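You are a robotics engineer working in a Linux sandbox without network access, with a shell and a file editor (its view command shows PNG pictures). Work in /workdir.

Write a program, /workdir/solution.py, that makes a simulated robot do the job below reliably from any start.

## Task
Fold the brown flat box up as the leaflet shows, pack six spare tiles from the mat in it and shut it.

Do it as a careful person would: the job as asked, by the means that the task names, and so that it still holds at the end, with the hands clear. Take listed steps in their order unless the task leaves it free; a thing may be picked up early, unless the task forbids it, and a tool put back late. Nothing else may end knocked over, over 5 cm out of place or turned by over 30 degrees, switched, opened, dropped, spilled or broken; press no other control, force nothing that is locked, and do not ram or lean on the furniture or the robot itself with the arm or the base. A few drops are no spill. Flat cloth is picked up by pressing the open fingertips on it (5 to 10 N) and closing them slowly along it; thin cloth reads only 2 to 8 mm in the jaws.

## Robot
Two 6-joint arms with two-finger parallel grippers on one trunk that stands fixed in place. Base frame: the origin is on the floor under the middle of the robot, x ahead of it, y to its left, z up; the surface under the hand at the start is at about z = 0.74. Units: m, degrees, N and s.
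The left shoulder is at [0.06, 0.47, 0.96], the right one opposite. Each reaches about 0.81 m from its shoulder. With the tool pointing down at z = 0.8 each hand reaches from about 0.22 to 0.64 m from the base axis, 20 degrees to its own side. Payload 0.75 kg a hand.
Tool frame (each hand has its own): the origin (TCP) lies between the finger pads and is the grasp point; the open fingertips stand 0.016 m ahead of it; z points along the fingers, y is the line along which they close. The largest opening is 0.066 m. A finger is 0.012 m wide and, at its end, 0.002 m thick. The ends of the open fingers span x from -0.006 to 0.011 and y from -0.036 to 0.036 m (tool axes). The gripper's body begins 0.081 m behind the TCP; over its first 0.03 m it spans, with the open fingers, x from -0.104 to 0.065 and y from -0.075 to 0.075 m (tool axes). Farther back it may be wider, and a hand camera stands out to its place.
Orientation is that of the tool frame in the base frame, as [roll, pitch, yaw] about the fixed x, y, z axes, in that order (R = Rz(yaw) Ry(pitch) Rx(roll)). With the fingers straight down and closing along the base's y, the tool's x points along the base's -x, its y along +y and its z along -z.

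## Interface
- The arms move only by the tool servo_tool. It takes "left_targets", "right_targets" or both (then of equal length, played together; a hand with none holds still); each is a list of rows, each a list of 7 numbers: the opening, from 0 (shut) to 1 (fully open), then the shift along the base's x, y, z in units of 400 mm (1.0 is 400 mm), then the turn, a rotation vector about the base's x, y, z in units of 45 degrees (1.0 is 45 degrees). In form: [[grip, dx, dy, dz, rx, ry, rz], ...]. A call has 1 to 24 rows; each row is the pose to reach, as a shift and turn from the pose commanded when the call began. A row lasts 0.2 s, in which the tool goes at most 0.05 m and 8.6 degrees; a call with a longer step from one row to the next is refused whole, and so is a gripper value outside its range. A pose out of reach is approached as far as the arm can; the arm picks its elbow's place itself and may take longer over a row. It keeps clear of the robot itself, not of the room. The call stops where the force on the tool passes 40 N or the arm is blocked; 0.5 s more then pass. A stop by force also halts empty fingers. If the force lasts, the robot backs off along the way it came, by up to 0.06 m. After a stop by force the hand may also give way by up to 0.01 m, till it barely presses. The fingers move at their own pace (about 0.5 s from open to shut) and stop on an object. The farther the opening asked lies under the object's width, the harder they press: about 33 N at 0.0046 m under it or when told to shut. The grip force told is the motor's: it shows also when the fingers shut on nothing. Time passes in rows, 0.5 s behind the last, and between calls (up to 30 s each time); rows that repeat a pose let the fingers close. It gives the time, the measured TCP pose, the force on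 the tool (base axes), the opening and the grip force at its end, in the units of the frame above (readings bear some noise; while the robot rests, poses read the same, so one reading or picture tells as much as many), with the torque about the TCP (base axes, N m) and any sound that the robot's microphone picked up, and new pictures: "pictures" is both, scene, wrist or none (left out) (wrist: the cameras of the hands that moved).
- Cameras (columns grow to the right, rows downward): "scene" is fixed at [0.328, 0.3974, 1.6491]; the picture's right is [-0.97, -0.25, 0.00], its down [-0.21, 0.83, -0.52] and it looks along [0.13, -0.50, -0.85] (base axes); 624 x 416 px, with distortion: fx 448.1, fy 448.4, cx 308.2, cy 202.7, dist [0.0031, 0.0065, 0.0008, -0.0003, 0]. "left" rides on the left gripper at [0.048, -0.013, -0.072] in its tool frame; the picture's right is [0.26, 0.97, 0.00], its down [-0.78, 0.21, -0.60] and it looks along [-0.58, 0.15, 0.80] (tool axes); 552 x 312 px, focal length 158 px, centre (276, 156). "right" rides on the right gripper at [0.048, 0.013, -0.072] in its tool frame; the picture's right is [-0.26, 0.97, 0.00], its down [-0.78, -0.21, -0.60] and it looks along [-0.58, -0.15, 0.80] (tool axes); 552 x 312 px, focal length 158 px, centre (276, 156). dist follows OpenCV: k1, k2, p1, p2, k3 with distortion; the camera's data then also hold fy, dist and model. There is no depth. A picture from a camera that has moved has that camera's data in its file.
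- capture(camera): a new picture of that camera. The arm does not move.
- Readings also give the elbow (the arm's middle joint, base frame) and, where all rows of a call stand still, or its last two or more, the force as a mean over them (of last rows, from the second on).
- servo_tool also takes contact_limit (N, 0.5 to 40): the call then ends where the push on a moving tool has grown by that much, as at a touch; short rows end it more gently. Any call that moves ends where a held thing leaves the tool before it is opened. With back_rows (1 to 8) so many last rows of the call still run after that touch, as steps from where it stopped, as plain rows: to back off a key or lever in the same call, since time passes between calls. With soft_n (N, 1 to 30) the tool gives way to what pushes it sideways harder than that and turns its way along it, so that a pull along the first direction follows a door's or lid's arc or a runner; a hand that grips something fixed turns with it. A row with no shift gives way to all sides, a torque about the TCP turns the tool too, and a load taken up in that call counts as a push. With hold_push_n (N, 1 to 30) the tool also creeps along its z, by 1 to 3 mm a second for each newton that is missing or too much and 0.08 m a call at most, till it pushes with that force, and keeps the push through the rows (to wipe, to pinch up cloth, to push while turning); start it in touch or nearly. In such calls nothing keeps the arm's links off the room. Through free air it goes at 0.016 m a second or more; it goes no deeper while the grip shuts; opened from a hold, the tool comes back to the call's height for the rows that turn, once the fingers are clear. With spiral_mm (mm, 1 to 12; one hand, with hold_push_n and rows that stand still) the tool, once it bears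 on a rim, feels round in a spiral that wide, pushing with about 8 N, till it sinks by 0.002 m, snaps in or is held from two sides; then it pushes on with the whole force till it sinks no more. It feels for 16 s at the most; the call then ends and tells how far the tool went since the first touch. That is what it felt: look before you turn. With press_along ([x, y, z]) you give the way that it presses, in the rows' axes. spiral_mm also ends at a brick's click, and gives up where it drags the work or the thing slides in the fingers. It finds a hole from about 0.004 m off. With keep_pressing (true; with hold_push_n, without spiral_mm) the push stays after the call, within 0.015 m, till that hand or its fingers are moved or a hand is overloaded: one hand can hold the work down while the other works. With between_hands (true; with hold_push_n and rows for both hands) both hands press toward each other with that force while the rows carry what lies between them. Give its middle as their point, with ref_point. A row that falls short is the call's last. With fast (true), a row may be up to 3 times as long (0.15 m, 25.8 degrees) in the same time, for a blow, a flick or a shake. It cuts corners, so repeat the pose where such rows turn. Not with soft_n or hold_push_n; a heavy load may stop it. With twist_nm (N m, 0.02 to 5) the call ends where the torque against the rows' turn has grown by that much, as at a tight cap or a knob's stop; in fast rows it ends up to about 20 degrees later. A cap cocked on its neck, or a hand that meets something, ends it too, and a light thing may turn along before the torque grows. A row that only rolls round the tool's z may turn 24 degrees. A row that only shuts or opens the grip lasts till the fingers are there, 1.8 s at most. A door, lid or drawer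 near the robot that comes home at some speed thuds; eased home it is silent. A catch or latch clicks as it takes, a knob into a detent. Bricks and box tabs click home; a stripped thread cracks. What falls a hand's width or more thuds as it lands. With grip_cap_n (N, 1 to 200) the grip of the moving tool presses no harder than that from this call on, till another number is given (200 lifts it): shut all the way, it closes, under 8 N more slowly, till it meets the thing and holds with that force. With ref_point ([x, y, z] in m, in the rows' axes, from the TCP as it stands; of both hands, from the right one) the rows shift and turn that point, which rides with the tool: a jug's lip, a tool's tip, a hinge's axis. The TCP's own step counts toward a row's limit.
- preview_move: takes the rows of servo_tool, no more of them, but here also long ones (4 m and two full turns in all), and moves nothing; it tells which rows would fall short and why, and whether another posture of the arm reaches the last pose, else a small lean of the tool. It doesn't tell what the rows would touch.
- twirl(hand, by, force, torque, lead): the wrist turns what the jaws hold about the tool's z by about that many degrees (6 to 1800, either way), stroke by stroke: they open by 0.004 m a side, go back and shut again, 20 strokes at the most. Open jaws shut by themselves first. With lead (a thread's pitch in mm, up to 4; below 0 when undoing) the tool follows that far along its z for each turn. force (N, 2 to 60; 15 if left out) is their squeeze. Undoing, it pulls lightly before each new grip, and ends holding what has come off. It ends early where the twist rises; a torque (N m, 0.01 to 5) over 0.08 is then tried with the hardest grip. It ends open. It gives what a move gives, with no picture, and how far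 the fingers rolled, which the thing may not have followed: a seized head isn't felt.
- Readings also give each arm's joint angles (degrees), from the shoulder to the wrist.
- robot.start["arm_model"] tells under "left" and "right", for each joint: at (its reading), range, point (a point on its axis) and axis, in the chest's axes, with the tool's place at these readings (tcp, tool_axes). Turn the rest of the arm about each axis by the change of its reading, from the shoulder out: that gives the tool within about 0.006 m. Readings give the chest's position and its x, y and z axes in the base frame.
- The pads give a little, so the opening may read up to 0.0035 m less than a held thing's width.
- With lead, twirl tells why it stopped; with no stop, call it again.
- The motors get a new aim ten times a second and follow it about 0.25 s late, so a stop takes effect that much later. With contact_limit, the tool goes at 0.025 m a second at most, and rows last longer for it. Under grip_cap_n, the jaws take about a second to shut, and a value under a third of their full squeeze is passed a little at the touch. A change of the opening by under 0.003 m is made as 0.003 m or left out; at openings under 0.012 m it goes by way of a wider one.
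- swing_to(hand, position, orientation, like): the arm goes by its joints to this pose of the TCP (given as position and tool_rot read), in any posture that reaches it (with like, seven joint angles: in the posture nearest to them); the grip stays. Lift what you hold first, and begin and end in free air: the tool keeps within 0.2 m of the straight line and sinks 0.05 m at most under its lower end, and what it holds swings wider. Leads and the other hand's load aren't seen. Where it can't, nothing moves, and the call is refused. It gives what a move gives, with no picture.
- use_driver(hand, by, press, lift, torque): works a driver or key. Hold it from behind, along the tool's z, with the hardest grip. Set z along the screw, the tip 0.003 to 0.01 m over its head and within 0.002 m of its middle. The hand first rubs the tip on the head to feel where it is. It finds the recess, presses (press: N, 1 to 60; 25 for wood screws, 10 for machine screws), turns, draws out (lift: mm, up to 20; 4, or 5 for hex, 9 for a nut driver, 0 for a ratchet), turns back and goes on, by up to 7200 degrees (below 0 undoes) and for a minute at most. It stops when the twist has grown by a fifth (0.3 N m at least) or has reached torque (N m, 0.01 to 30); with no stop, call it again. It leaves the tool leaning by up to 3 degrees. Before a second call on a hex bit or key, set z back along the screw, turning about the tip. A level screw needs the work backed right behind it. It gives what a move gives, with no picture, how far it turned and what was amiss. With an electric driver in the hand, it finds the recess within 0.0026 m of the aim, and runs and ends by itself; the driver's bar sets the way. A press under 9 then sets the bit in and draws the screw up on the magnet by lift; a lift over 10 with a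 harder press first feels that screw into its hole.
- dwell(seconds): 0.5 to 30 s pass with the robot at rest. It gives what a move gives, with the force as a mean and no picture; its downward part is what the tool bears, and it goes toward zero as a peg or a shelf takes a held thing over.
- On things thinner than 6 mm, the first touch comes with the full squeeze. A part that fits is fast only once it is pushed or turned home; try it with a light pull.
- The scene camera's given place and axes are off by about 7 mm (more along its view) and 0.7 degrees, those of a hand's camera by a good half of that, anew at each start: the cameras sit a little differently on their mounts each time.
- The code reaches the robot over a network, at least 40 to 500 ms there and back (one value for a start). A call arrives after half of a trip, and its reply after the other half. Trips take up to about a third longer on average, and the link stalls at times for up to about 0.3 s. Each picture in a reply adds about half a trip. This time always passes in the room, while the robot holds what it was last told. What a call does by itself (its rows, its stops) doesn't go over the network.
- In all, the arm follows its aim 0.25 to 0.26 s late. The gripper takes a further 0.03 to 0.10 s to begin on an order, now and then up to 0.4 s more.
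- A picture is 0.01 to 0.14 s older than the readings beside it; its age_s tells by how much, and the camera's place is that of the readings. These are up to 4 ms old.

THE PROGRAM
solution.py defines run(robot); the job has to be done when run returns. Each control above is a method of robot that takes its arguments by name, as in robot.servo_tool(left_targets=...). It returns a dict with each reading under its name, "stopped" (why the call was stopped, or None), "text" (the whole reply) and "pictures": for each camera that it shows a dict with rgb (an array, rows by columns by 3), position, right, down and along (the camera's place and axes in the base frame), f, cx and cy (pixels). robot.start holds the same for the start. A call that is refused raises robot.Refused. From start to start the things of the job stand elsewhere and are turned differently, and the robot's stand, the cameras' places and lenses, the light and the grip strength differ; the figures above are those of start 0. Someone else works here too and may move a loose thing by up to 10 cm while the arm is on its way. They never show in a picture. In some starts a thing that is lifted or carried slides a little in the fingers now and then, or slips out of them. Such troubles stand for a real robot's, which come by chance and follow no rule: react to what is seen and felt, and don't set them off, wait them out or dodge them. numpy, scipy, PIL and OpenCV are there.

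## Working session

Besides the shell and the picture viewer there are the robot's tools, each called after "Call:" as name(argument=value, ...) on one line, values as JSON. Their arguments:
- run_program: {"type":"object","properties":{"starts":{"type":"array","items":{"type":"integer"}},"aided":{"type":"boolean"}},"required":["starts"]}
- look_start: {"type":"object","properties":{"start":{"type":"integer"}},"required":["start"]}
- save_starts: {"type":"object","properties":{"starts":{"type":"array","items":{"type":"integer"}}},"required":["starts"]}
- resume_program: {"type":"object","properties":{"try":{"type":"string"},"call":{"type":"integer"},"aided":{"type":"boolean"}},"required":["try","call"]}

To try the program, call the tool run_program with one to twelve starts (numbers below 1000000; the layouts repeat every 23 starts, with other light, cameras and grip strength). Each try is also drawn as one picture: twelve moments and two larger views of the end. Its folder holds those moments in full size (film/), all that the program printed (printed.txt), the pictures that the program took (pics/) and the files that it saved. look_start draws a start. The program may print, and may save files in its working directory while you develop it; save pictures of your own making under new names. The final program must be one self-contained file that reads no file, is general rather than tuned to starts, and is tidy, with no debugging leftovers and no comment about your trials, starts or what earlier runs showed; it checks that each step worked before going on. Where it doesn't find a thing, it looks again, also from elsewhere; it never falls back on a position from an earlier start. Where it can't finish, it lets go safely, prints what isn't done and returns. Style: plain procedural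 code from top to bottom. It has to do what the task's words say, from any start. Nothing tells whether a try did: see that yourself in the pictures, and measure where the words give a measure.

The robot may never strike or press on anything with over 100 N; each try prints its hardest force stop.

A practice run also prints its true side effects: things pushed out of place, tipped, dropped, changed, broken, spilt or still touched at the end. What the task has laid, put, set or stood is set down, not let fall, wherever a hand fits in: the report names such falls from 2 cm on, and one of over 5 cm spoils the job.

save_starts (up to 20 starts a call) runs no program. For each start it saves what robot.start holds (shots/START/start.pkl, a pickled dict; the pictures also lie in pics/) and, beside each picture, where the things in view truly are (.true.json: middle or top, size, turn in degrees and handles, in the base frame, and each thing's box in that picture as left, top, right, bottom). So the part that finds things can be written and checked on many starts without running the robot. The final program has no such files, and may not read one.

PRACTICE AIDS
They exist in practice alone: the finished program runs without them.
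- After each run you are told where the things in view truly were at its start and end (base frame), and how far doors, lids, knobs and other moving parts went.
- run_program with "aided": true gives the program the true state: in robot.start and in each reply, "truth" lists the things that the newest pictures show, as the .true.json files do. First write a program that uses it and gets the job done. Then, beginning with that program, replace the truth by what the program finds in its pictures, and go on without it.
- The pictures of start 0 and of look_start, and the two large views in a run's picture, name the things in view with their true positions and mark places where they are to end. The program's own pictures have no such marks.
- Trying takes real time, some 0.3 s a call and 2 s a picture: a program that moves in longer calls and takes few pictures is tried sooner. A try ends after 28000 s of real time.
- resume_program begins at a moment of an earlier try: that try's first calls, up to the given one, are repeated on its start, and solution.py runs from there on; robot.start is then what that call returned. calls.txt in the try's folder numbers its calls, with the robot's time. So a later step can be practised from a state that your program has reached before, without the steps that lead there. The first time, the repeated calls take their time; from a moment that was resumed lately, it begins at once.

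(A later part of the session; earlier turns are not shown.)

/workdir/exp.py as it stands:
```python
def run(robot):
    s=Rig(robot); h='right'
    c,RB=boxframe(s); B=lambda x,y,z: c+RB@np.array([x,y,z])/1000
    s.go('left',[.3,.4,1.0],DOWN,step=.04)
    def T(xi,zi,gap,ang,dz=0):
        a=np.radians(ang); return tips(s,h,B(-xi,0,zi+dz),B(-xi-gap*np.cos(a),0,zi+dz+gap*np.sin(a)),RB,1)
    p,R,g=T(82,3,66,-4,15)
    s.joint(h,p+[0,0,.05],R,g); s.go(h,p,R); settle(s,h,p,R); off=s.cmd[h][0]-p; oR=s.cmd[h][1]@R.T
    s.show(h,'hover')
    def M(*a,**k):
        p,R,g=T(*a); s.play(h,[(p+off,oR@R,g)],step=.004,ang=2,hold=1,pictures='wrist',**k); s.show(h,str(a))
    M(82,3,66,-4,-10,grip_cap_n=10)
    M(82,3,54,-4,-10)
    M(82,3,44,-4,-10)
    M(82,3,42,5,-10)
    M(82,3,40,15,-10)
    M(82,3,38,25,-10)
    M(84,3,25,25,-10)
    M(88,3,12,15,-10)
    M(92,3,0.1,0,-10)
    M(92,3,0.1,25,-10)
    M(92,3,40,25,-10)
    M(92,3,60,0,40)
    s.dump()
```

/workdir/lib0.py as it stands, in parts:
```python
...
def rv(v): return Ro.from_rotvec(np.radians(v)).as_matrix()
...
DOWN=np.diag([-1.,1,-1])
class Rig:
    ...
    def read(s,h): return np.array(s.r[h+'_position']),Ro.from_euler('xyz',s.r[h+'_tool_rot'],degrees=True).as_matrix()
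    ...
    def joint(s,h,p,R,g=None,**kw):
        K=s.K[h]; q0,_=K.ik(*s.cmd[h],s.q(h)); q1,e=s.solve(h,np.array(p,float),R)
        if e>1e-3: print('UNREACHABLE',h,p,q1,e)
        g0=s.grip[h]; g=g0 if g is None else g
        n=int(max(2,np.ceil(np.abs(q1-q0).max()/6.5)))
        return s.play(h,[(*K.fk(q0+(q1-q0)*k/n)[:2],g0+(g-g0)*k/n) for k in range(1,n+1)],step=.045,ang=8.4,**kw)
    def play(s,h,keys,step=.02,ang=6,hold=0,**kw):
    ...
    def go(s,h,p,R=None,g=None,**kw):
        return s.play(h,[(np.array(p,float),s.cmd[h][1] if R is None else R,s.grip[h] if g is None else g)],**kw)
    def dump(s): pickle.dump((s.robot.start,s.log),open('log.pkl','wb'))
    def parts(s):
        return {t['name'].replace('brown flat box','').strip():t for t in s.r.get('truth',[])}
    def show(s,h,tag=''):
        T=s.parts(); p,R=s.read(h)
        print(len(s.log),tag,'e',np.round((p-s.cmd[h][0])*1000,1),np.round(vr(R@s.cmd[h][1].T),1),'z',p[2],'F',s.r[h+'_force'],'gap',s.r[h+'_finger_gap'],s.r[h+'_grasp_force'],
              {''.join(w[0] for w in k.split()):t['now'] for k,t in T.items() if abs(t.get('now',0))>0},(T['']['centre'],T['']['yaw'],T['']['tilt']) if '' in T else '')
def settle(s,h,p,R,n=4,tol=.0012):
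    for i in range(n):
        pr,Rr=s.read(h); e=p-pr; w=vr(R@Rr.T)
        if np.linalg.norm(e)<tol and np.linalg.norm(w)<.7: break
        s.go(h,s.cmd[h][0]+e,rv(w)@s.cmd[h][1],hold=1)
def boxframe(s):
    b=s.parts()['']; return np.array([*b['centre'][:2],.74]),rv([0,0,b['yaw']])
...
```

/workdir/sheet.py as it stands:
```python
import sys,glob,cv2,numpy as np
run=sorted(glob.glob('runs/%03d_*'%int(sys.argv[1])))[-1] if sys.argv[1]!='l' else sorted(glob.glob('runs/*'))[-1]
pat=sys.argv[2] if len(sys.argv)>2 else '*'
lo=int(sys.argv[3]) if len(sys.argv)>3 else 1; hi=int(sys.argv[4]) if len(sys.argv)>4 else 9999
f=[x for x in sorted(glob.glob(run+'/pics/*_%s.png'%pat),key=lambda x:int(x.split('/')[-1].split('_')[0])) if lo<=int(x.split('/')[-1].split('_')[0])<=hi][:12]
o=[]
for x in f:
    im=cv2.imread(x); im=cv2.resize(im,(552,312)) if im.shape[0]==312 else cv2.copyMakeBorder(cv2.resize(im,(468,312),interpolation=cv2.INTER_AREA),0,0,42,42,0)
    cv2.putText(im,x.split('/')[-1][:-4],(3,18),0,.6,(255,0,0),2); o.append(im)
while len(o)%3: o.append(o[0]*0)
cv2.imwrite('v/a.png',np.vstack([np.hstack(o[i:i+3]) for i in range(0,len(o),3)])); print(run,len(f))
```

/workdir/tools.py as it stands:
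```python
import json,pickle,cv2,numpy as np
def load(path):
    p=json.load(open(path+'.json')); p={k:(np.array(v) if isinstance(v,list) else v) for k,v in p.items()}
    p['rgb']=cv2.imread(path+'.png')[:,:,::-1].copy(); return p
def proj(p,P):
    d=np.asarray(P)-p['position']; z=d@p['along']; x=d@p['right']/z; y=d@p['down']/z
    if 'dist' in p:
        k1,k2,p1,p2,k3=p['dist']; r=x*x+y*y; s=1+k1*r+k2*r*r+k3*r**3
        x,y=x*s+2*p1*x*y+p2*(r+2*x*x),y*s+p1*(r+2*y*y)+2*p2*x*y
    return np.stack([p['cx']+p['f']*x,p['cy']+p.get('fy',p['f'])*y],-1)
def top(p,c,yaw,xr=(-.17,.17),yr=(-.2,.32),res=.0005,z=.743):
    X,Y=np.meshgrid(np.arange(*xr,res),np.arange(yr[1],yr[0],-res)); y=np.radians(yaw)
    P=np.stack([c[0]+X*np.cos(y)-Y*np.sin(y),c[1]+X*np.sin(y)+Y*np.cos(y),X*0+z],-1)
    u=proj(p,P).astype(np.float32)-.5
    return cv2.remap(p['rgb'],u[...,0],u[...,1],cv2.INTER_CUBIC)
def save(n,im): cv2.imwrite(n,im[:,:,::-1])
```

View /workdir/v/a.png

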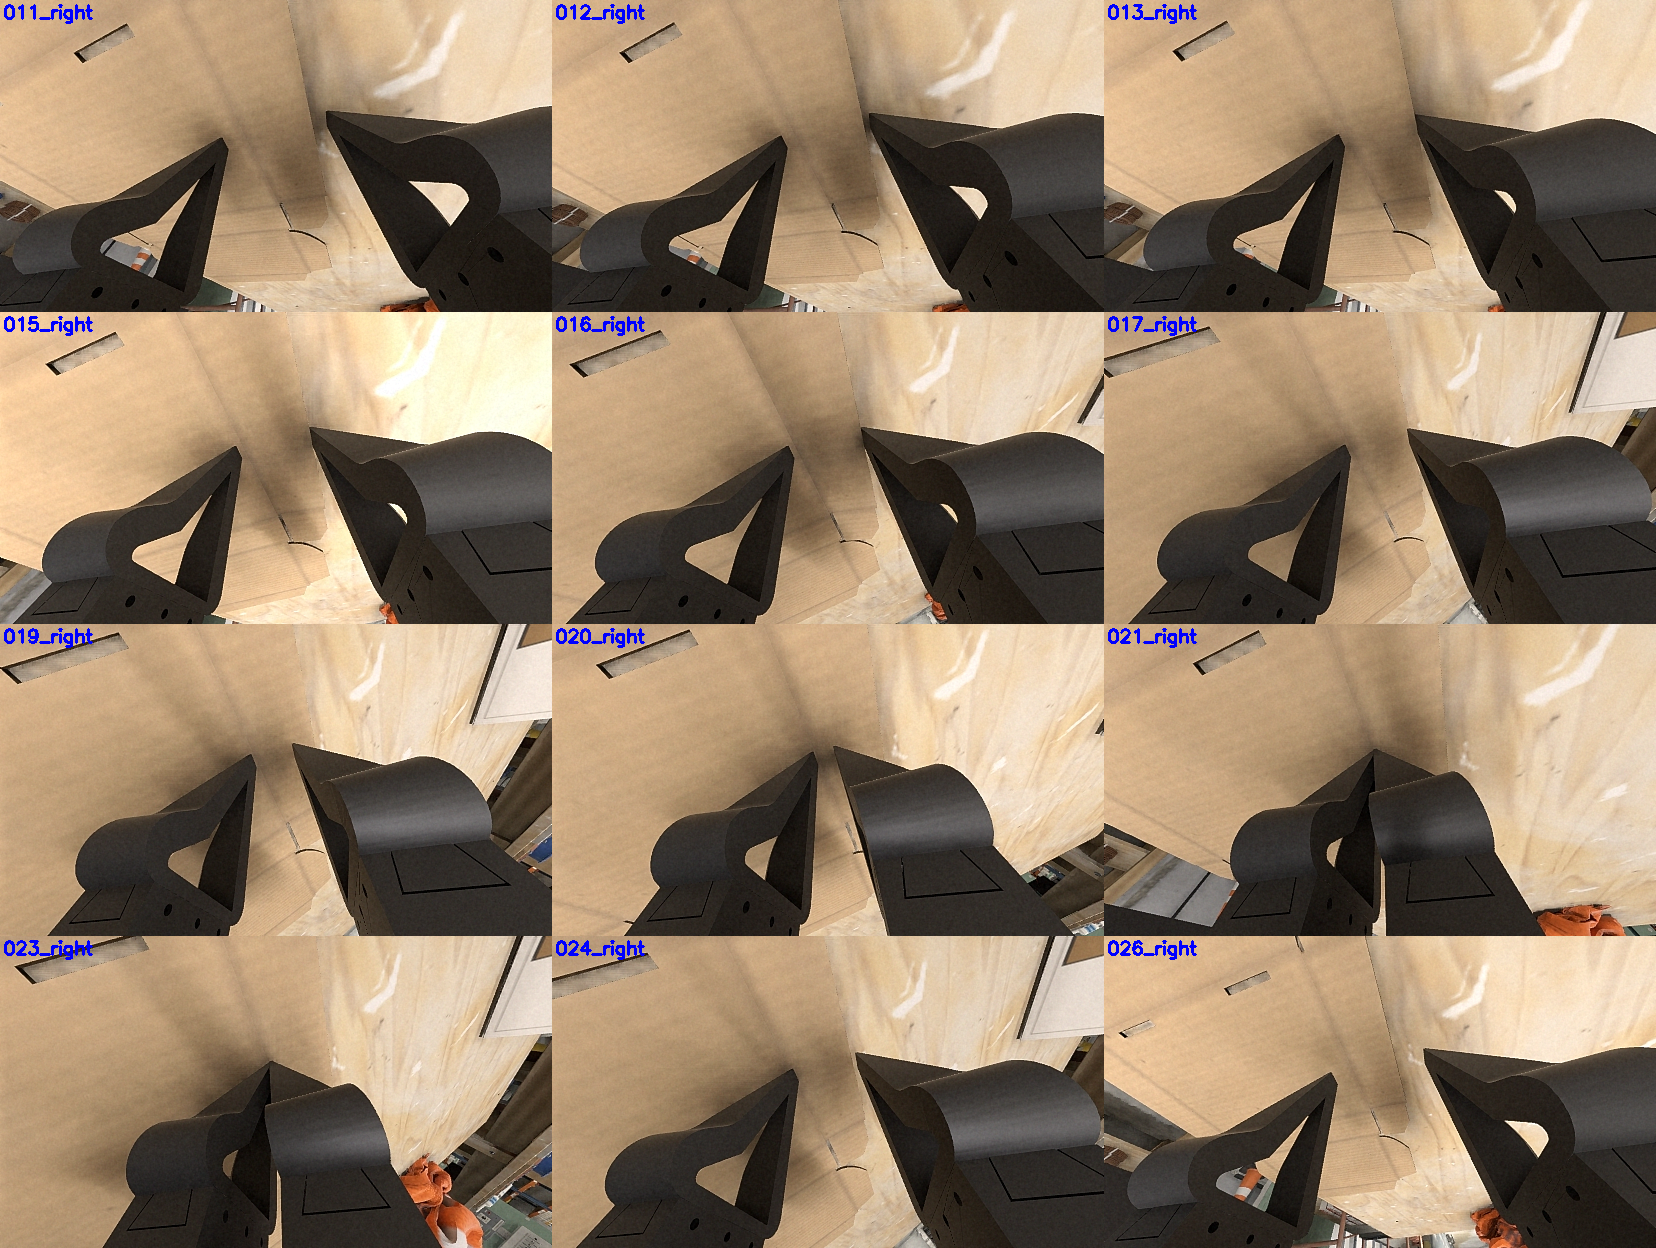

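```bash
cd /workdir; python3 - <<'E'
s=open('exp.py').read()
a=s.index("    M(82,3,66,-4,-10,"); b=s.index("    s.dump()")
s=s[:a]+'''    M(82,3,66,-4,-12,grip_cap_n=10)
    M(82,3,44,-4,-12)
    M(82,3,40,15,-12)
    M(82,3,54,15,-12)
    M(82,3,56,-4,-12)
    M(82,3,44,-4,-12)
    M(82,3,40,15,-12)
    M(82,3,38,25,-12)
    M(82,3,54,25,-12)
    M(82,3,54,-4,-12)
    M(82,3,42,-4,-12)
    M(82,3,36,10,-12)
    M(82,3,28,20,-12)
    M(84,3,18,10,-12)
    M(88,3,8,0,-12)
    M(90,3,0.1,0,-12)
    M(90,3,45,0,-12)
    M(90,3,0.1,0,-12)
    M(90,3,0.1,20,-12)
    M(90,3,40,20,-12)
    M(90,3,0.1,20,-12)
    M(90,3,0.1,40,-12)
    M(90,3,40,30,-12)
    M(90,3,50,0,60)
    s.r=robot.dwell(seconds=20); s.go(h,s.cmd[h][0],pictures='both'); s.show(h)
'''+s[b:]
open('exp.py','w').write(s)
E
cat lib0.py exp.py > solution.py
```

```text
(no output)
```

Call:
run_program(starts=[0], aided=true)

```text
start 0: the program ran to its end; ended at 88 s after 34 calls; force stops 0; side effects: none; picture: runs/008_start0/film.png
truly, at the start (base frame, m): brown flat box middle [0.436, -0.271, 0.741], turned 171.0 degrees; spare tile middle [0.39, 0.055, 0.757], turned -7.0 degrees; brown flat box inside top [0.436, -0.273, 0.743], turned 171.0 degrees; spare tile middle [0.473, 0.04, 0.757], turned -17.0 degrees; spare tile middle [0.489, 0.123, 0.757], turned -4.0 degrees; spare tile middle [0.505, 0.207, 0.757], turned -16.0 degrees; spare tile middle [0.406, 0.139, 0.757], turned -9.0 degrees; spare tile middle [0.422, 0.222, 0.757], turned -14.0 degrees; mat middle [0.448, 0.131, 0.744], turned -11.0 degrees; brown flat box right front ear middle [0.33, -0.156, 0.741], turned to -0.0 degrees (shut 90.0, open 0.0); brown flat box right side middle [0.315, -0.252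, 0.741], turned to 0.0 degrees (shut 90.0, open 0.0); brown flat box wall top middle [0.455, -0.152, 0.741], turned to -0.0 degrees (shut 90.0, open 0.0); brown flat box inner wall middle [0.459, -0.128, 0.741], turned to 0.0 degrees (shut 90.0, open 0.0); brown flat box front wall middle [0.451, -0.177, 0.741], turned to -0.0 degrees (shut 90.0, open 0.0); brown flat box right back ear middle [0.3, -0.346, 0.741], turned to 0.0 degrees (shut 90.0, open 0.0); brown flat box left front ear middle [0.573, -0.194, 0.741], turned to -0.0 degrees (shut 90.0, open 0.0)
truly, at the end (base frame, m): brown flat box middle [0.419, -0.266, 0.742], turned 170.0 degrees; spare tile middle [0.39, 0.055, 0.757], turned -7.0 degrees; brown flat box inside top [0.419, -0.268, 0.743], turned 170.0 degrees; spare tile middle [0.473, 0.04, 0.757], turned -17.0 degrees; spare tile middle [0.489, 0.123, 0.757], turned -4.0 degrees; spare tile middle [0.505, 0.207, 0.757], turned -16.0 degrees; spare tile middle [0.406, 0.139, 0.757], turned -9.0 degrees; spare tile middle [0.422, 0.222, 0.757], turned -14.0 degrees; brown flat box left side middle [0.541, -0.288, 0.744], turned to 7.4 degrees (shut 90.0, open 0.0); brown flat box left back ear middle [0.524, -0.381, 0.744], turned to 0.4 degrees (shut 90.0, open 0.0); brown flat box left front ear middle [0.557, -0.191, 0.744], turned to 0.1 degrees (shut 90.0, open 0.0); brown flat box back wall middle [0.403, -0.361, 0.741], turned to -0.0 degrees (shut 90.0, open 0.0); brown flat box front wall middle [0.436, -0.172, 0.742], turned to 0.4 degrees (shut 90.0, open 0.0); brown flat box wall top middle [0.44, -0.147, 0.742], turned to -0.0 degrees (shut 90.0, open 0.0); brown flat box left lid wing middle [0.498, -0.472, 0.742], turned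 to 0.8 degrees (shut 90.0, open 0.0); brown flat box inner wall middle [0.445, -0.123, 0.742], turned to -0.0 degrees (shut 90.0, open 0.0)
truly, parts that move: brown flat box right front ear turns from 90 (shut) to 0 (open) degrees: -0 at the start, -0 to -0 on the way, -0 at the end; brown flat box right side turns from 90 (shut) to 0 (open) degrees: 0 at the start, 0 to 0 on the way, 0 at the end; brown flat box wall top turns from 90 (shut) to 0 (open) degrees: -0 at the start, -0 to -0 on the way, -0 at the end; brown flat box inner wall turns from 90 (shut) to 0 (open) degrees: 0 at the start, 0 to 0 on the way, -0 at the end; brown flat box front wall turns from 90 (shut) to 0 (open) degrees: -0 at the start, -0 to 0.5 on the way, 0.4 at the end; brown flat box right back ear turns from 90 (shut) to 0 (open) degrees: 0 at the start, 0 to 0 on the way, 0 at the end; brown flat box left front ear turns from 90 (shut) to 0 (open) degrees: -0 at the start, -0 to 0.1 on the way, 0.1 at the end; brown flat box left side turns from 90 (shut) to 0 (open) degrees: 0 at the start, 0 to 30.5 on the way, 7.4 at the end
 -12) e [ 4.8 -1.1 10.5] [-0.9 -1.1 -0.1] z 0.7662 F [6.3, 1.8, 11.0] gap 0.0403 10.1 {'ls': 30.5} ([0.423, -0.27, 0.741], 172.0, 0)
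22 (84, 3, 18, 10, -12) e [ 0.7 -1.9 10.9] [-0.9 -1.2 -0.2] z 0.7641 F [-2.6, -0.9, 7.3] gap 0.0364 9.7 {'ls': 20.4} ([0.413, -0.267, 0.741], 171.0, 0)
23 (88, 3, 8, 0, -12) e [-0.8 -2.2  9.3] [-1.1 -1.  -0.1] z 0.7611 F [-3.0, -3.6, 5.9] gap 0.0289 8.6 {'ls': 11.1} ([0.406, -0.264, 0.741], 170.0, 0)
24 (90, 3, 0.1, 0, -12) e [ 1.3 -2.5  9.1] [-1.  -0.8 -0. ] z 0.7609 F [3.2, -1.0, 10.4] gap 0.0289 8.3 {'ls': 10.9} ([0.406, -0.264, 0.742], 170.0, 0)
25 (90, 3, 45, 0, -12) e [-6.4  1.6  7. ] [-1.2 -0.2  0.3] z 0.7588 F [-8.1, -2.1, 7.0] gap 0.0456 1.2 {'ls': 3.8, 'bw': 0.3, 'llw': 0.2} ([0.415, -0.265, 0.743], 172.0, 1)
26 (90, 3, 0.1, 0, -12) e [ 1.2 -1.7  6.5] [-0.8 -0.9 -0.4] z 0.7583 F [2.8, 1.6, 8.9] gap 0.0175 0.3 {'ls': 2.2, 'bw': 0.5, 'fw': 0.5, 'llw': 0.6} ([0.414, -0.266, 0.745], 171.0, 2)
27 (90, 3, 0.1, 20, -12) e [-0.3  1.3  7.1] [-0.9 -0.7 -0.4] z 0.758 F [-0.1, 2.9, 10.1] gap 0.0 24.6 {'ls': 2.2, 'lbe': 0.1, 'lfe': 0.1, 'bw': 0.5, 'fw': 0.5, 'llw': 0.6} ([0.423, -0.266, 0.745], 170.0, 2)
28 (90, 3, 40, 20, -12) e [-4.4  1.5  8.1] [-0.8 -0.6  0.1] z 0.7658 F [-5.9, -1.5, 7.8] gap 0.0401 0.8 {'ls': 1.9, 'lbe': 0.1, 'lfe': 0.1, 'bw': 0.2, 'fw': 0.4, 'llw': 0.7} ([0.418, -0.265, 0.744], 171.0, 1)
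29 (90, 3, 0.1, 20, -12) e [ 4.9 -1.1  9.9] [-0.4 -1.5 -0.4] z 0.7608 F [4.5, 0.2, 9.1] gap 0.0116 0.0 {'ls': 1.9, 'lbe': 0.1, 'lfe': 0.1, 'bw': 0.4, 'fw': 0.5, 'llw': 0.8} ([0.422, -0.266, 0.745], 170.0, 2)
30 ['right hand out of reach, approached as far as the arm can: row 7 (row 7: joint 6 at its end (1 is at the shoulder); short by 0.003 m and 4.0 degrees)']
30 (90, 3, 0.1, 40, -12) e [0. 0. 0.] [0. 0. 0.] z 0.757 F [1.9, 1.6, 5.3] gap 0.0 0.8 {'ls': 2.3, 'lbe': 0.1, 'lfe': 0.1, 'bw': 0.4, 'fw': 0.4, 'llw': 0.8} ([0.426, -0.266, 0.745], 169.0, 2)
31 (90, 3, 40, 30, -12) e [-1.9  0.3  7.7] [-0.1 -0.4  0.4] z 0.7674 F [-9.0, -2.6, 14.8] gap 0.0398 0.0 {'ls': 1.7, 'lbe': 0.4, 'lfe': 0.1, 'bw': 0.3, 'fw': 0.4, 'llw': 0.8} ([0.422, -0.266, 0.744], 170.0, 2)
32 (90, 3, 50, 0, 60) e [-5.2 -1.6 -4.2] [-0.3  0.8  0.2] z 0.8196 F [-5.4, -2.4, 0.2] gap 0.0486 0.0 {'ls': 7.4, 'lbe': 0.4, 'lfe': 0.1, 'fw': 0.4, 'llw': 0.8} ([0.419, -0.266, 0.742], 170.0, 0)
33  e [-3.7 -2.1 -4.8] [-0.3  0.8  0.1] z 0.819 F [-0.5, -0.8, -0.3] gap 0.0486 0.1 {'ls': 7.4, 'lbe': 0.4, 'lfe': 0.1, 'fw': 0.4, 'llw': 0.8} ([0.419, -0.266, 0.742], 170.0, 0)
```

```bash
cd /workdir; cut -d' ' -f1-6 runs/008*/printed.txt > /tmp/a; sed 's/.* F //' runs/008*/printed.txt | cut -c1-100 | paste /tmp/a - | head -14
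```

```text
8 hover e [-5.3 -3.1 -8.2]	[5.2, 1.5, -1.3] gap 0.066 0.1 {} ([0.436, -0.271, 0.741], 171.0, 0)
9 (82, 3, 66, -4, -12)	[0.6, -0.7, 7.7] gap 0.0656 0.0 {} ([0.436, -0.271, 0.741], 171.0, 0)
10 (82, 3, 44, -4, -12)	[7.6, 0.7, 7.5] gap 0.0519 8.8 {} ([0.434, -0.271, 0.741], 171.0, 0)
11 (82, 3, 40, 15, -12)	[7.2, 0.6, 9.1] gap 0.0491 6.2 {'ls': 22.8} ([0.431, -0.271, 0.741], 171.0, 0)
12 (82, 3, 54, 15, -12)	[-4.9, -3.0, 6.7] gap 0.0541 0.1 {'ls': 5.0} ([0.428, -0.27, 0.741], 171.0, 0)
13 (82, 3, 56, -4, -12)	[-5.4, -2.3, 5.0] gap 0.0571 0.0 {'ls': 5.0} ([0.428, -0.27, 0.742], 171.0, 0)
14 (82, 3, 44, -4, -12)	[7.7, 0.7, 9.2] gap 0.0461 0.0 {'ls': 5.0} ([0.428, -0.27, 0.741], 171.0, 0)
15 (82, 3, 40, 15, -12)	[5.1, 0.6, 8.2] gap 0.041 3.1 {'ls': 19.6} ([0.426, -0.27, 0.741], 171.0, 0)
16 (82, 3, 38, 25, -12)	[0.9, 0.8, 11.0] gap 0.0376 0.1 {'ls': 7.6} ([0.426, -0.27, 0.741], 171.0, 0)
17 (82, 3, 54, 25, -12)	[-2.0, -1.8, 4.7] gap 0.0537 0.0 {'ls': 7.6} ([0.422, -0.27, 0.741], 172.0, 0)
18 (82, 3, 54, -4, -12)	[-6.4, -3.0, 5.1] gap 0.0542 0.0 {'ls': 7.6} ([0.421, -0.27, 0.742], 172.0, 0)
19 (82, 3, 42, -4, -12)	[2.3, -0.2, 8.8] gap 0.0428 0.0 {'ls': 6.0} ([0.422, -0.27, 0.742], 172.0, 0)
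20 (82, 3, 36, 10, -12)	[6.6, 1.8, 9.4] gap 0.0403 10.4 {'ls': 20.0} ([0.423, -0.27, 0.741], 172.0, 0)
21 (82, 3, 28, 20, -12)	[6.3, 1.8, 11.0] gap 0.0403 10.1 {'ls': 30.5} ([0.423, -0.27, 0.741], 172.0, 0)
```

```bash
cd /workdir
cat >> lib0.py <<'E'
def orient(zdir,ydir):
    z=np.array(zdir,float); z/=np.linalg.norm(z); y=np.array(ydir,float); y=y-z*(y@z); y/=np.linalg.norm(y)
    return np.c_[np.cross(y,z),y,z]
def lean(azim,tilt,roll=0):
    """fingers point down, leaning by tilt toward azimuth azim (base, deg); roll 0: tool -x points along the azimuth/up"""
    return rv([0,0,azim])@rv([0,-tilt,0])@DOWN@rv([0,0,roll])
TIP=np.array([.0025,0,.016])
E
cat > exp.py <<'E'
def run(robot):
    s=Rig(robot); h='right'
    c,RB=boxframe(s); B=lambda x,y,z: c+RB@np.array([x,y,z])/1000
    yaw=s.parts()['']['yaw']
    s.go('right',[.3,-.35,1.0],step=.04)
    RL=lean(-65,35); p=B(-60,0,3)-RL@TIP
    s.joint('left',p+[0,0,.06],RL,0); s.go('left',p+[0,0,.01],hold=2); s.go('left',p-[0,0,.018],step=.005,hold=2); s.show('left','hold')
    R=lean(yaw+180,40); p=B(165,0,10)-R@TIP
    s.joint(h,p+[0,0,.05],R,0); s.go(h,p,R); settle(s,h,p,R); off=s.cmd[h][0]-p; oR=s.cmd[h][1]@R.T
    def M(*pts,pic='wrist'):
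        s.play(h,[(B(x,0,z)-R@TIP+off,oR@R,0) for x,z in pts],step=.005,ang=2,hold=1,pictures=pic); s.show(h,str(pts[-1]))
    M((165,-8),pic='both')
    M((135,-8))
    M((132,15))
    M((160,15),(160,-8))
    M((125,-8))
    M((110,10),(100,20))
    M((160,20),(160,-5))
    M((125,-5),(110,10),(85,25))
    M((160,25),(160,0))
    M((125,0),(100,15),(70,25),pic='both')
    M((150,25),(150,5))
    M((110,10),(80,30),(65,10))
    M((70,40),(150,70),pic='both')
    s.r=robot.dwell(seconds=20); s.go(h,s.cmd[h][0],pictures='both'); s.show(h)
    s.dump()
E
cat lib0.py exp.py > solution.py
```

```text
(no output)
```

Call:
run_program(starts=[17], aided=true)

```text
start 17: the program ran to its end; ended at 88 s after 25 calls; force stops 9, the hardest at 55 N; side effects: none; picture: runs/009_start17/film.png
truly, at the start (base frame, m): brown flat box middle [0.373, -0.13, 0.741], turned -95.0 degrees; spare tile middle [0.373, 0.157, 0.757], turned 130.0 degrees; brown flat box inside top [0.375, -0.131, 0.743], turned -95.0 degrees; spare tile middle [0.493, 0.158, 0.757], turned 137.0 degrees; spare tile middle [0.553, 0.219, 0.757], turned 139.0 degrees; spare tile middle [0.433, 0.098, 0.757], turned 132.0 degrees; spare tile middle [0.433, 0.217, 0.757], turned 142.0 degrees; spare tile middle [0.493, 0.278, 0.757], turned 129.0 degrees; brown flat box left side middle [0.383, -0.008, 0.741], turned to 0.0 degrees (shut 90.0, open 0.0); brown flat box left front ear middle [0.286, 0.0, 0.741], turned to -0.0 degrees (shut 90.0, open 0.0); brown flat box front wall middle [0.277, -0.122, 0.741], turned to -0.0 degrees (shut 90.0, open 0.0); mat middle [0.463, 0.188, 0.744], turned 135.0 degrees; brown flat box wall top middle [0.253, -0.12, 0.741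], turned to -0.0 degrees (shut 90.0, open 0.0); brown flat box left back ear middle [0.478, -0.016, 0.741], turned to 0.0 degrees (shut 90.0, open 0.0); brown flat box inner wall middle [0.228, -0.118, 0.741], turned to 0.0 degrees (shut 90.0, open 0.0); brown flat box back wall middle [0.468, -0.138, 0.741], turned to -0.0 degrees (shut 90.0, open 0.0)
truly, at the end (base frame, m): brown flat box middle [0.387, -0.093, 0.742], turned -98.0 degrees; spare tile middle [0.376, 0.167, 0.757], turned 131.0 degrees; spare tile middle [0.495, 0.169, 0.757], turned 138.0 degrees; spare tile middle [0.555, 0.229, 0.757], turned 140.0 degrees; spare tile middle [0.436, 0.108, 0.757], turned 133.0 degrees; spare tile middle [0.436, 0.227, 0.757], turned 143.0 degrees; spare tile middle [0.495, 0.288, 0.757], turned 130.0 degrees; brown flat box left side middle [0.404, 0.029, 0.742], turned to -0.0 degrees (shut 90.0, open 0.0); brown flat box right side middle [0.371, -0.215, 0.742], turned to -0.0 degrees (shut 90.0, open 0.0); brown flat box front wall middle [0.292, -0.081, 0.742], turned to 0.0 degrees (shut 90.0, open 0.0); brown flat box back wall middle [0.482, -0.106, 0.742], turned to -0.0 degrees (shut 90.0, open 0.0); brown flat box wall top middle [0.268, -0.077, 0.742], turned to 0.0 degrees (shut 90.0, open 0.0); brown flat box left front ear middle [0.307, 0.042, 0.742], turned to 0.0 degrees (shut 90.0, open 0.0); brown flat box left back ear middle [0.498, 0.016, 0.742], turned to 0.0 degrees (shut 90.0, open 0.0); brown flat box right front ear middle [0.274, -0.202, 0.742], turned to 0.0 degrees (shut 90.0, open 0.0); brown flat box right back ear middle [0.465, -0.228, 0.742], turned to 0.1 degrees (shut 90.0, open 0.0)
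truly, parts that move: brown flat box left side turns from 90 (shut) to 0 (open) degrees: 0 at the start, 0 to 0 on the way, -0 at the end; brown flat box left front ear turns from 90 (shut) to 0 (open) degrees: -0 at the start, -0 to -0 on the way, 0 at the end; brown flat box front wall turns from 90 (shut) to 0 (open) degrees: -0 at the start, -0 to -0 on the way, 0 at the end; brown flat box wall top turns from 90 (shut) to 0 (open) degrees: -0 at the start, -0 to -0 on the way, 0 at the end; brown flat box left back ear turns from 90 (shut) to 0 (open) degrees: 0 at the start, 0 to 0 on the way, 0 at the end; brown flat box inner wall turns from 90 (shut) to 0 (open) degrees: 0 at the start, 0 to 0 on the way, -0 at the end; brown flat box back wall turns from 90 (shut) to 0 (open) degrees: -0 at the start, -0 to -0 on the way, -0 at the end; brown flat box right front ear turns from 90 (shut) to 0 (open) degrees: -0 at the start, -0 to -0 on the way, 0 at the end
.8, -0.4, 0.6] gap 0.0009 0.1 {} ([0.383, -0.121, 0.741], -96.0, 0)
15 ['stops so far: 4, the hardest at 53 N']
15 (100, 20) e [-0.9 -6.3 -4.1] [-0.   0.5 -0.7] z 0.7586 F [-1.0, -6.0, 4.1] gap 0.0 25.4 {'rbe': 0.1} ([0.387, -0.094, 0.742], -97.0, 0)
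16 ['stops so far: 5, the hardest at 55 N', 'stopped in row 19 (right hand): the force on the tool passed its limit at 55 N (the readings are from after the stop); the commanded pose is now the measured one']
16 (160, -5) e [0. 0. 0.] [0. 0. 0.] z 0.7557 F [2.8, 0.3, 4.5] gap 0.0 0.1 {'rbe': 0.1} ([0.387, -0.093, 0.742], -98.0, 0)
17 ['stops so far: 6, the hardest at 55 N', 'stopped in row 5 (right hand): the force on the tool passed its limit at 44 N (the readings are from after the stop); the commanded pose is now the measured one']
17 (85, 25) e [0. 0. 0.] [0. 0. 0.] z 0.7563 F [-0.8, 0.2, -0.2] gap 0.0 0.1 {'rbe': 0.1} ([0.387, -0.093, 0.742], -98.0, 0)
18 ['stops so far: 7, the hardest at 55 N', 'stopped in row 10 (right hand): the force on the tool passed its limit at 50 N (the readings are from after the stop); the commanded pose is now the measured one']
18 (160, 0) e [0. 0. 0.] [0. 0. 0.] z 0.7559 F [0.1, 0.0, 1.5] gap 0.0 0.2 {'rbe': 0.1} ([0.387, -0.093, 0.742], -98.0, 0)
19 ['stops so far: 8, the hardest at 55 N', 'stopped in row 5 (right hand): the force on the tool passed its limit at 55 N (the readings are from after the stop); the commanded pose is now the measured one']
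19 (70, 25) e [0. 0. 0.] [0. 0. 0.] z 0.7564 F [-0.9, -0.4, 0.2] gap 0.0016 0.1 {'rbe': 0.1} ([0.387, -0.093, 0.742], -98.0, 0)
20 ['stops so far: 8, the hardest at 55 N']
20 (150, 5) e [-1.3 -1.1  8. ] [ 0.8 -0.6  0.3] z 0.7557 F [-15.7, -15.2, 26.8] gap 0.0 25.8 {'rbe': 0.1} ([0.387, -0.093, 0.742], -98.0, 0)
21 ['stops so far: 9, the hardest at 55 N', 'stopped in row 3 (right hand): the force on the tool passed its limit at 50 N (the readings are from after the stop); the commanded pose is now the measured one']
21 (65, 10) e [0. 0. 0.] [0. 0. 0.] z 0.7562 F [3.1, -0.5, -0.6] gap 0.0 0.0 {'rbe': 0.1} ([0.387, -0.093, 0.742], -98.0, 0)
22 ['stops so far: 9, the hardest at 55 N']
23 ['stops so far: 9, the hardest at 55 N']
23 (150, 70) e [-2.2  0.9 -5.7] [-0.3  1.   0.5] z 0.807 F [3.0, 0.2, -3.7] gap 0.0 0.1 {'rbe': 0.1} ([0.387, -0.093, 0.742], -98.0, 0)
24 ['stops so far: 9, the hardest at 55 N']
24  e [-3.5  0.2 -4.2] [-0.2  1.   0.5] z 0.8085 F [1.1, -0.2, -1.5] gap 0.0 0.0 {'rbe': 0.1} ([0.387, -0.093, 0.742], -98.0, 0)
```

```bash
cd /workdir; python3 sheet.py l
```

```text
runs/009_start17 12
```

View /workdir/v/a.png

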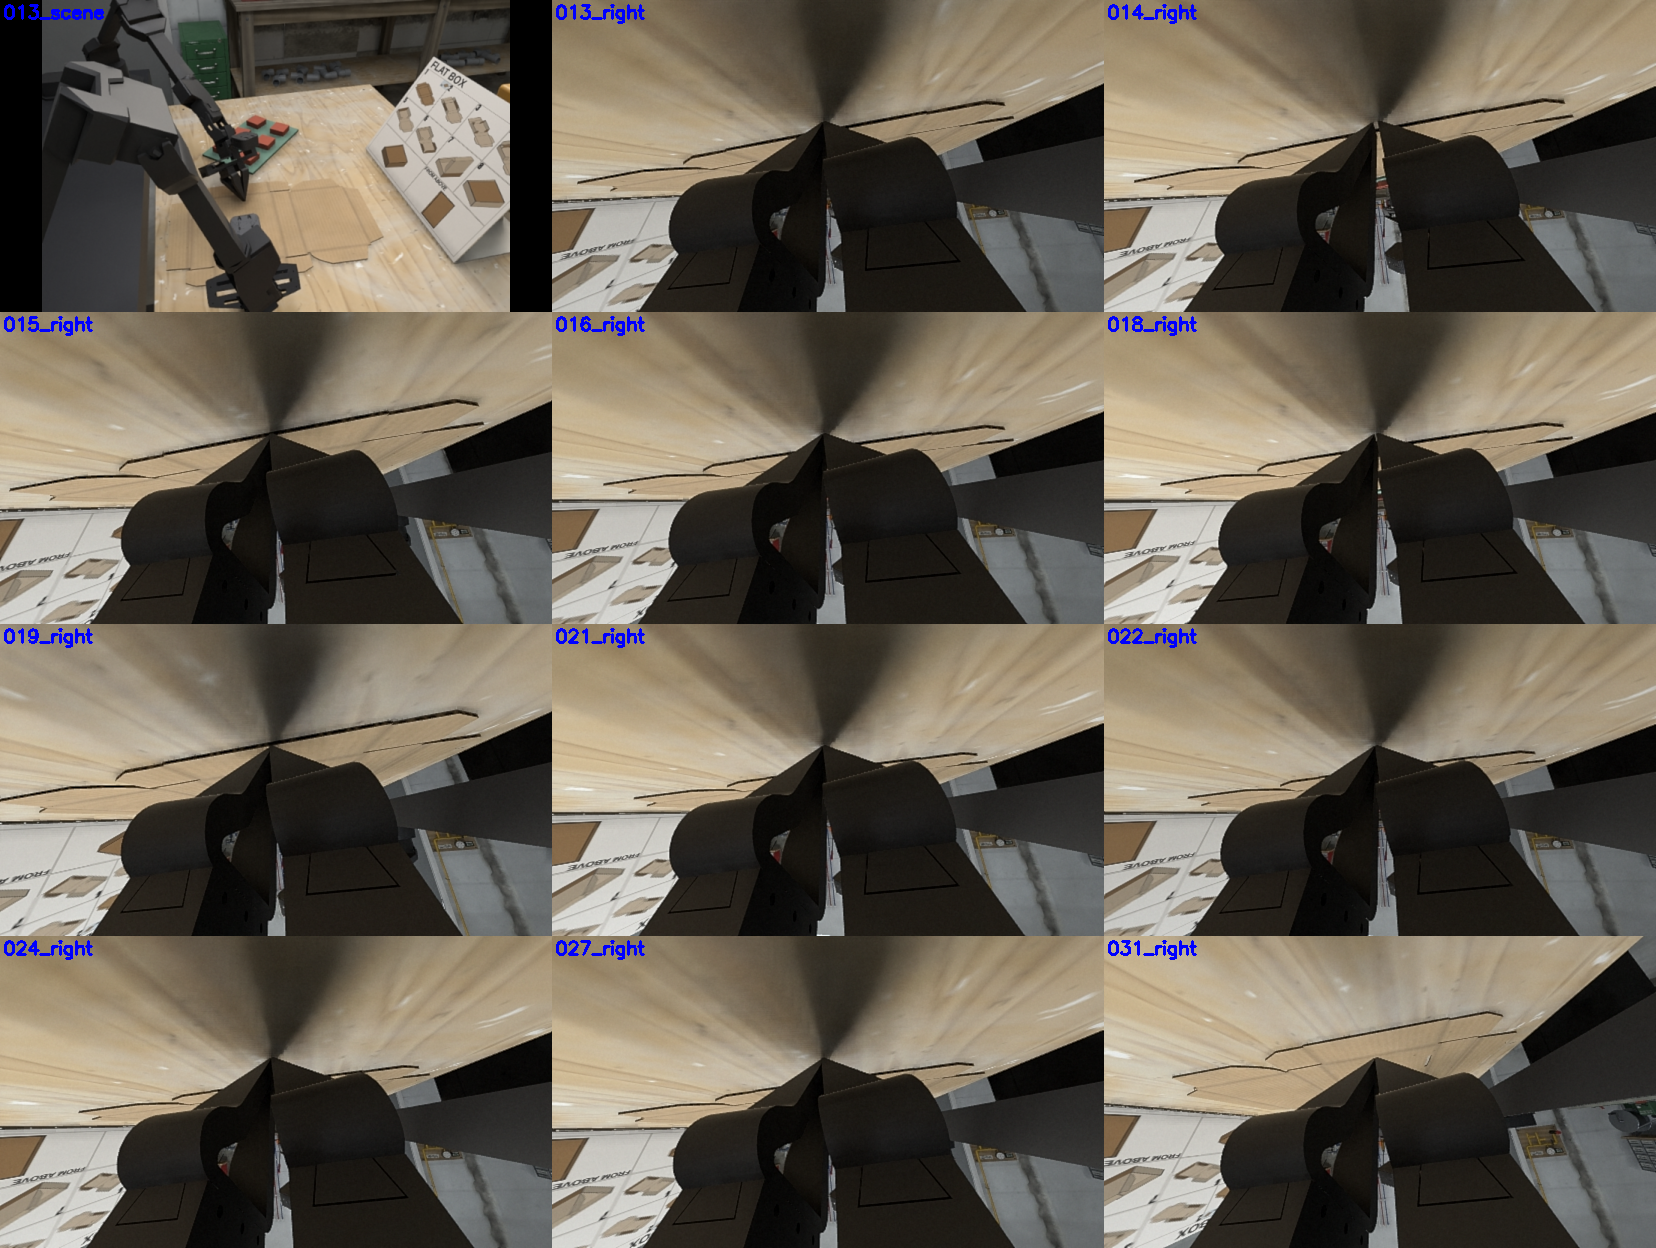

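```bash
cd /workdir; head -14 runs/009*/printed.txt | cut -c1-220; python3 -c "
from tools import *
im=load('runs/009_start17/pics/013_scene')['rgb']
save('v/a.png',cv2.resize(im[60:416,60:420],None,fx=3,fy=3,interpolation=cv2.INTER_CUBIC))"
```

```text
4 hold e [ 0.9 -2.2 17.8] [-1.8 -0.5 -0.2] z 0.7573 F [-4.6, 7.7, 15.8] gap 0.0 26.0 {} ([0.379, -0.138, 0.741], -95.0, 0)
10 ['stops so far: 1, the hardest at 48 N', 'stopped in row 5 (right hand): the force on the tool passed its limit at 48 N (the readings are from after the stop); the commanded pose is now the measured one']
10 (165, -8) e [0. 0. 0.] [0. 0. 0.] z 0.7556 F [1.7, 0.6, 1.5] gap 0.0 0.0 {} ([0.38, -0.14, 0.741], -95.0, 0)
11 ['stops so far: 2, the hardest at 51 N', 'stopped in row 4 (right hand): the force on the tool passed its limit at 51 N (the readings are from after the stop); the commanded pose is now the measured one']
11 (135, -8) e [0. 0. 0.] [0. 0. 0.] z 0.7558 F [0.2, 0.7, 1.3] gap 0.0028 0.1 {} ([0.38, -0.14, 0.742], -95.0, 0)
12 ['stops so far: 2, the hardest at 51 N']
12 (132, 15) e [-0.6 -2.6 -0.4] [ 0.   0.3 -0.3] z 0.7573 F [-2.5, -3.2, 3.9] gap 0.0 25.5 {} ([0.383, -0.121, 0.742], -96.0, 0)
13 ['stops so far: 3, the hardest at 53 N', 'stopped in row 12 (right hand): the force on the tool passed its limit at 53 N (the readings are from after the stop); the commanded pose is now the measured one']
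13 (160, -8) e [0. 0. 0.] [0. 0. 0.] z 0.7559 F [0.4, -0.1, 0.8] gap 0.0 0.1 {} ([0.383, -0.121, 0.742], -96.0, 0)
14 ['stops so far: 4, the hardest at 53 N', 'stopped in row 4 (right hand): the force on the tool passed its limit at 53 N (the readings are from after the stop); the commanded pose is now the measured one']
14 (125, -8) e [0. 0. 0.] [0. 0. 0.] z 0.756 F [-0.8, -0.4, 0.6] gap 0.0009 0.1 {} ([0.383, -0.121, 0.741], -96.0, 0)
15 ['stops so far: 4, the hardest at 53 N']
15 (100, 20) e [-0.9 -6.3 -4.1] [-0.   0.5 -0.7] z 0.7586 F [-1.0, -6.0, 4.1] gap 0.0 25.4 {'rbe': 0.1} ([0.387, -0.094, 0.742], -97.0, 0)
16 ['stops so far: 5, the hardest at 55 N', 'stopped in row 19 (right hand): the force on the tool passed its limit at 55 N (the readings are from after the stop); the commanded pose is now the measured one']
```

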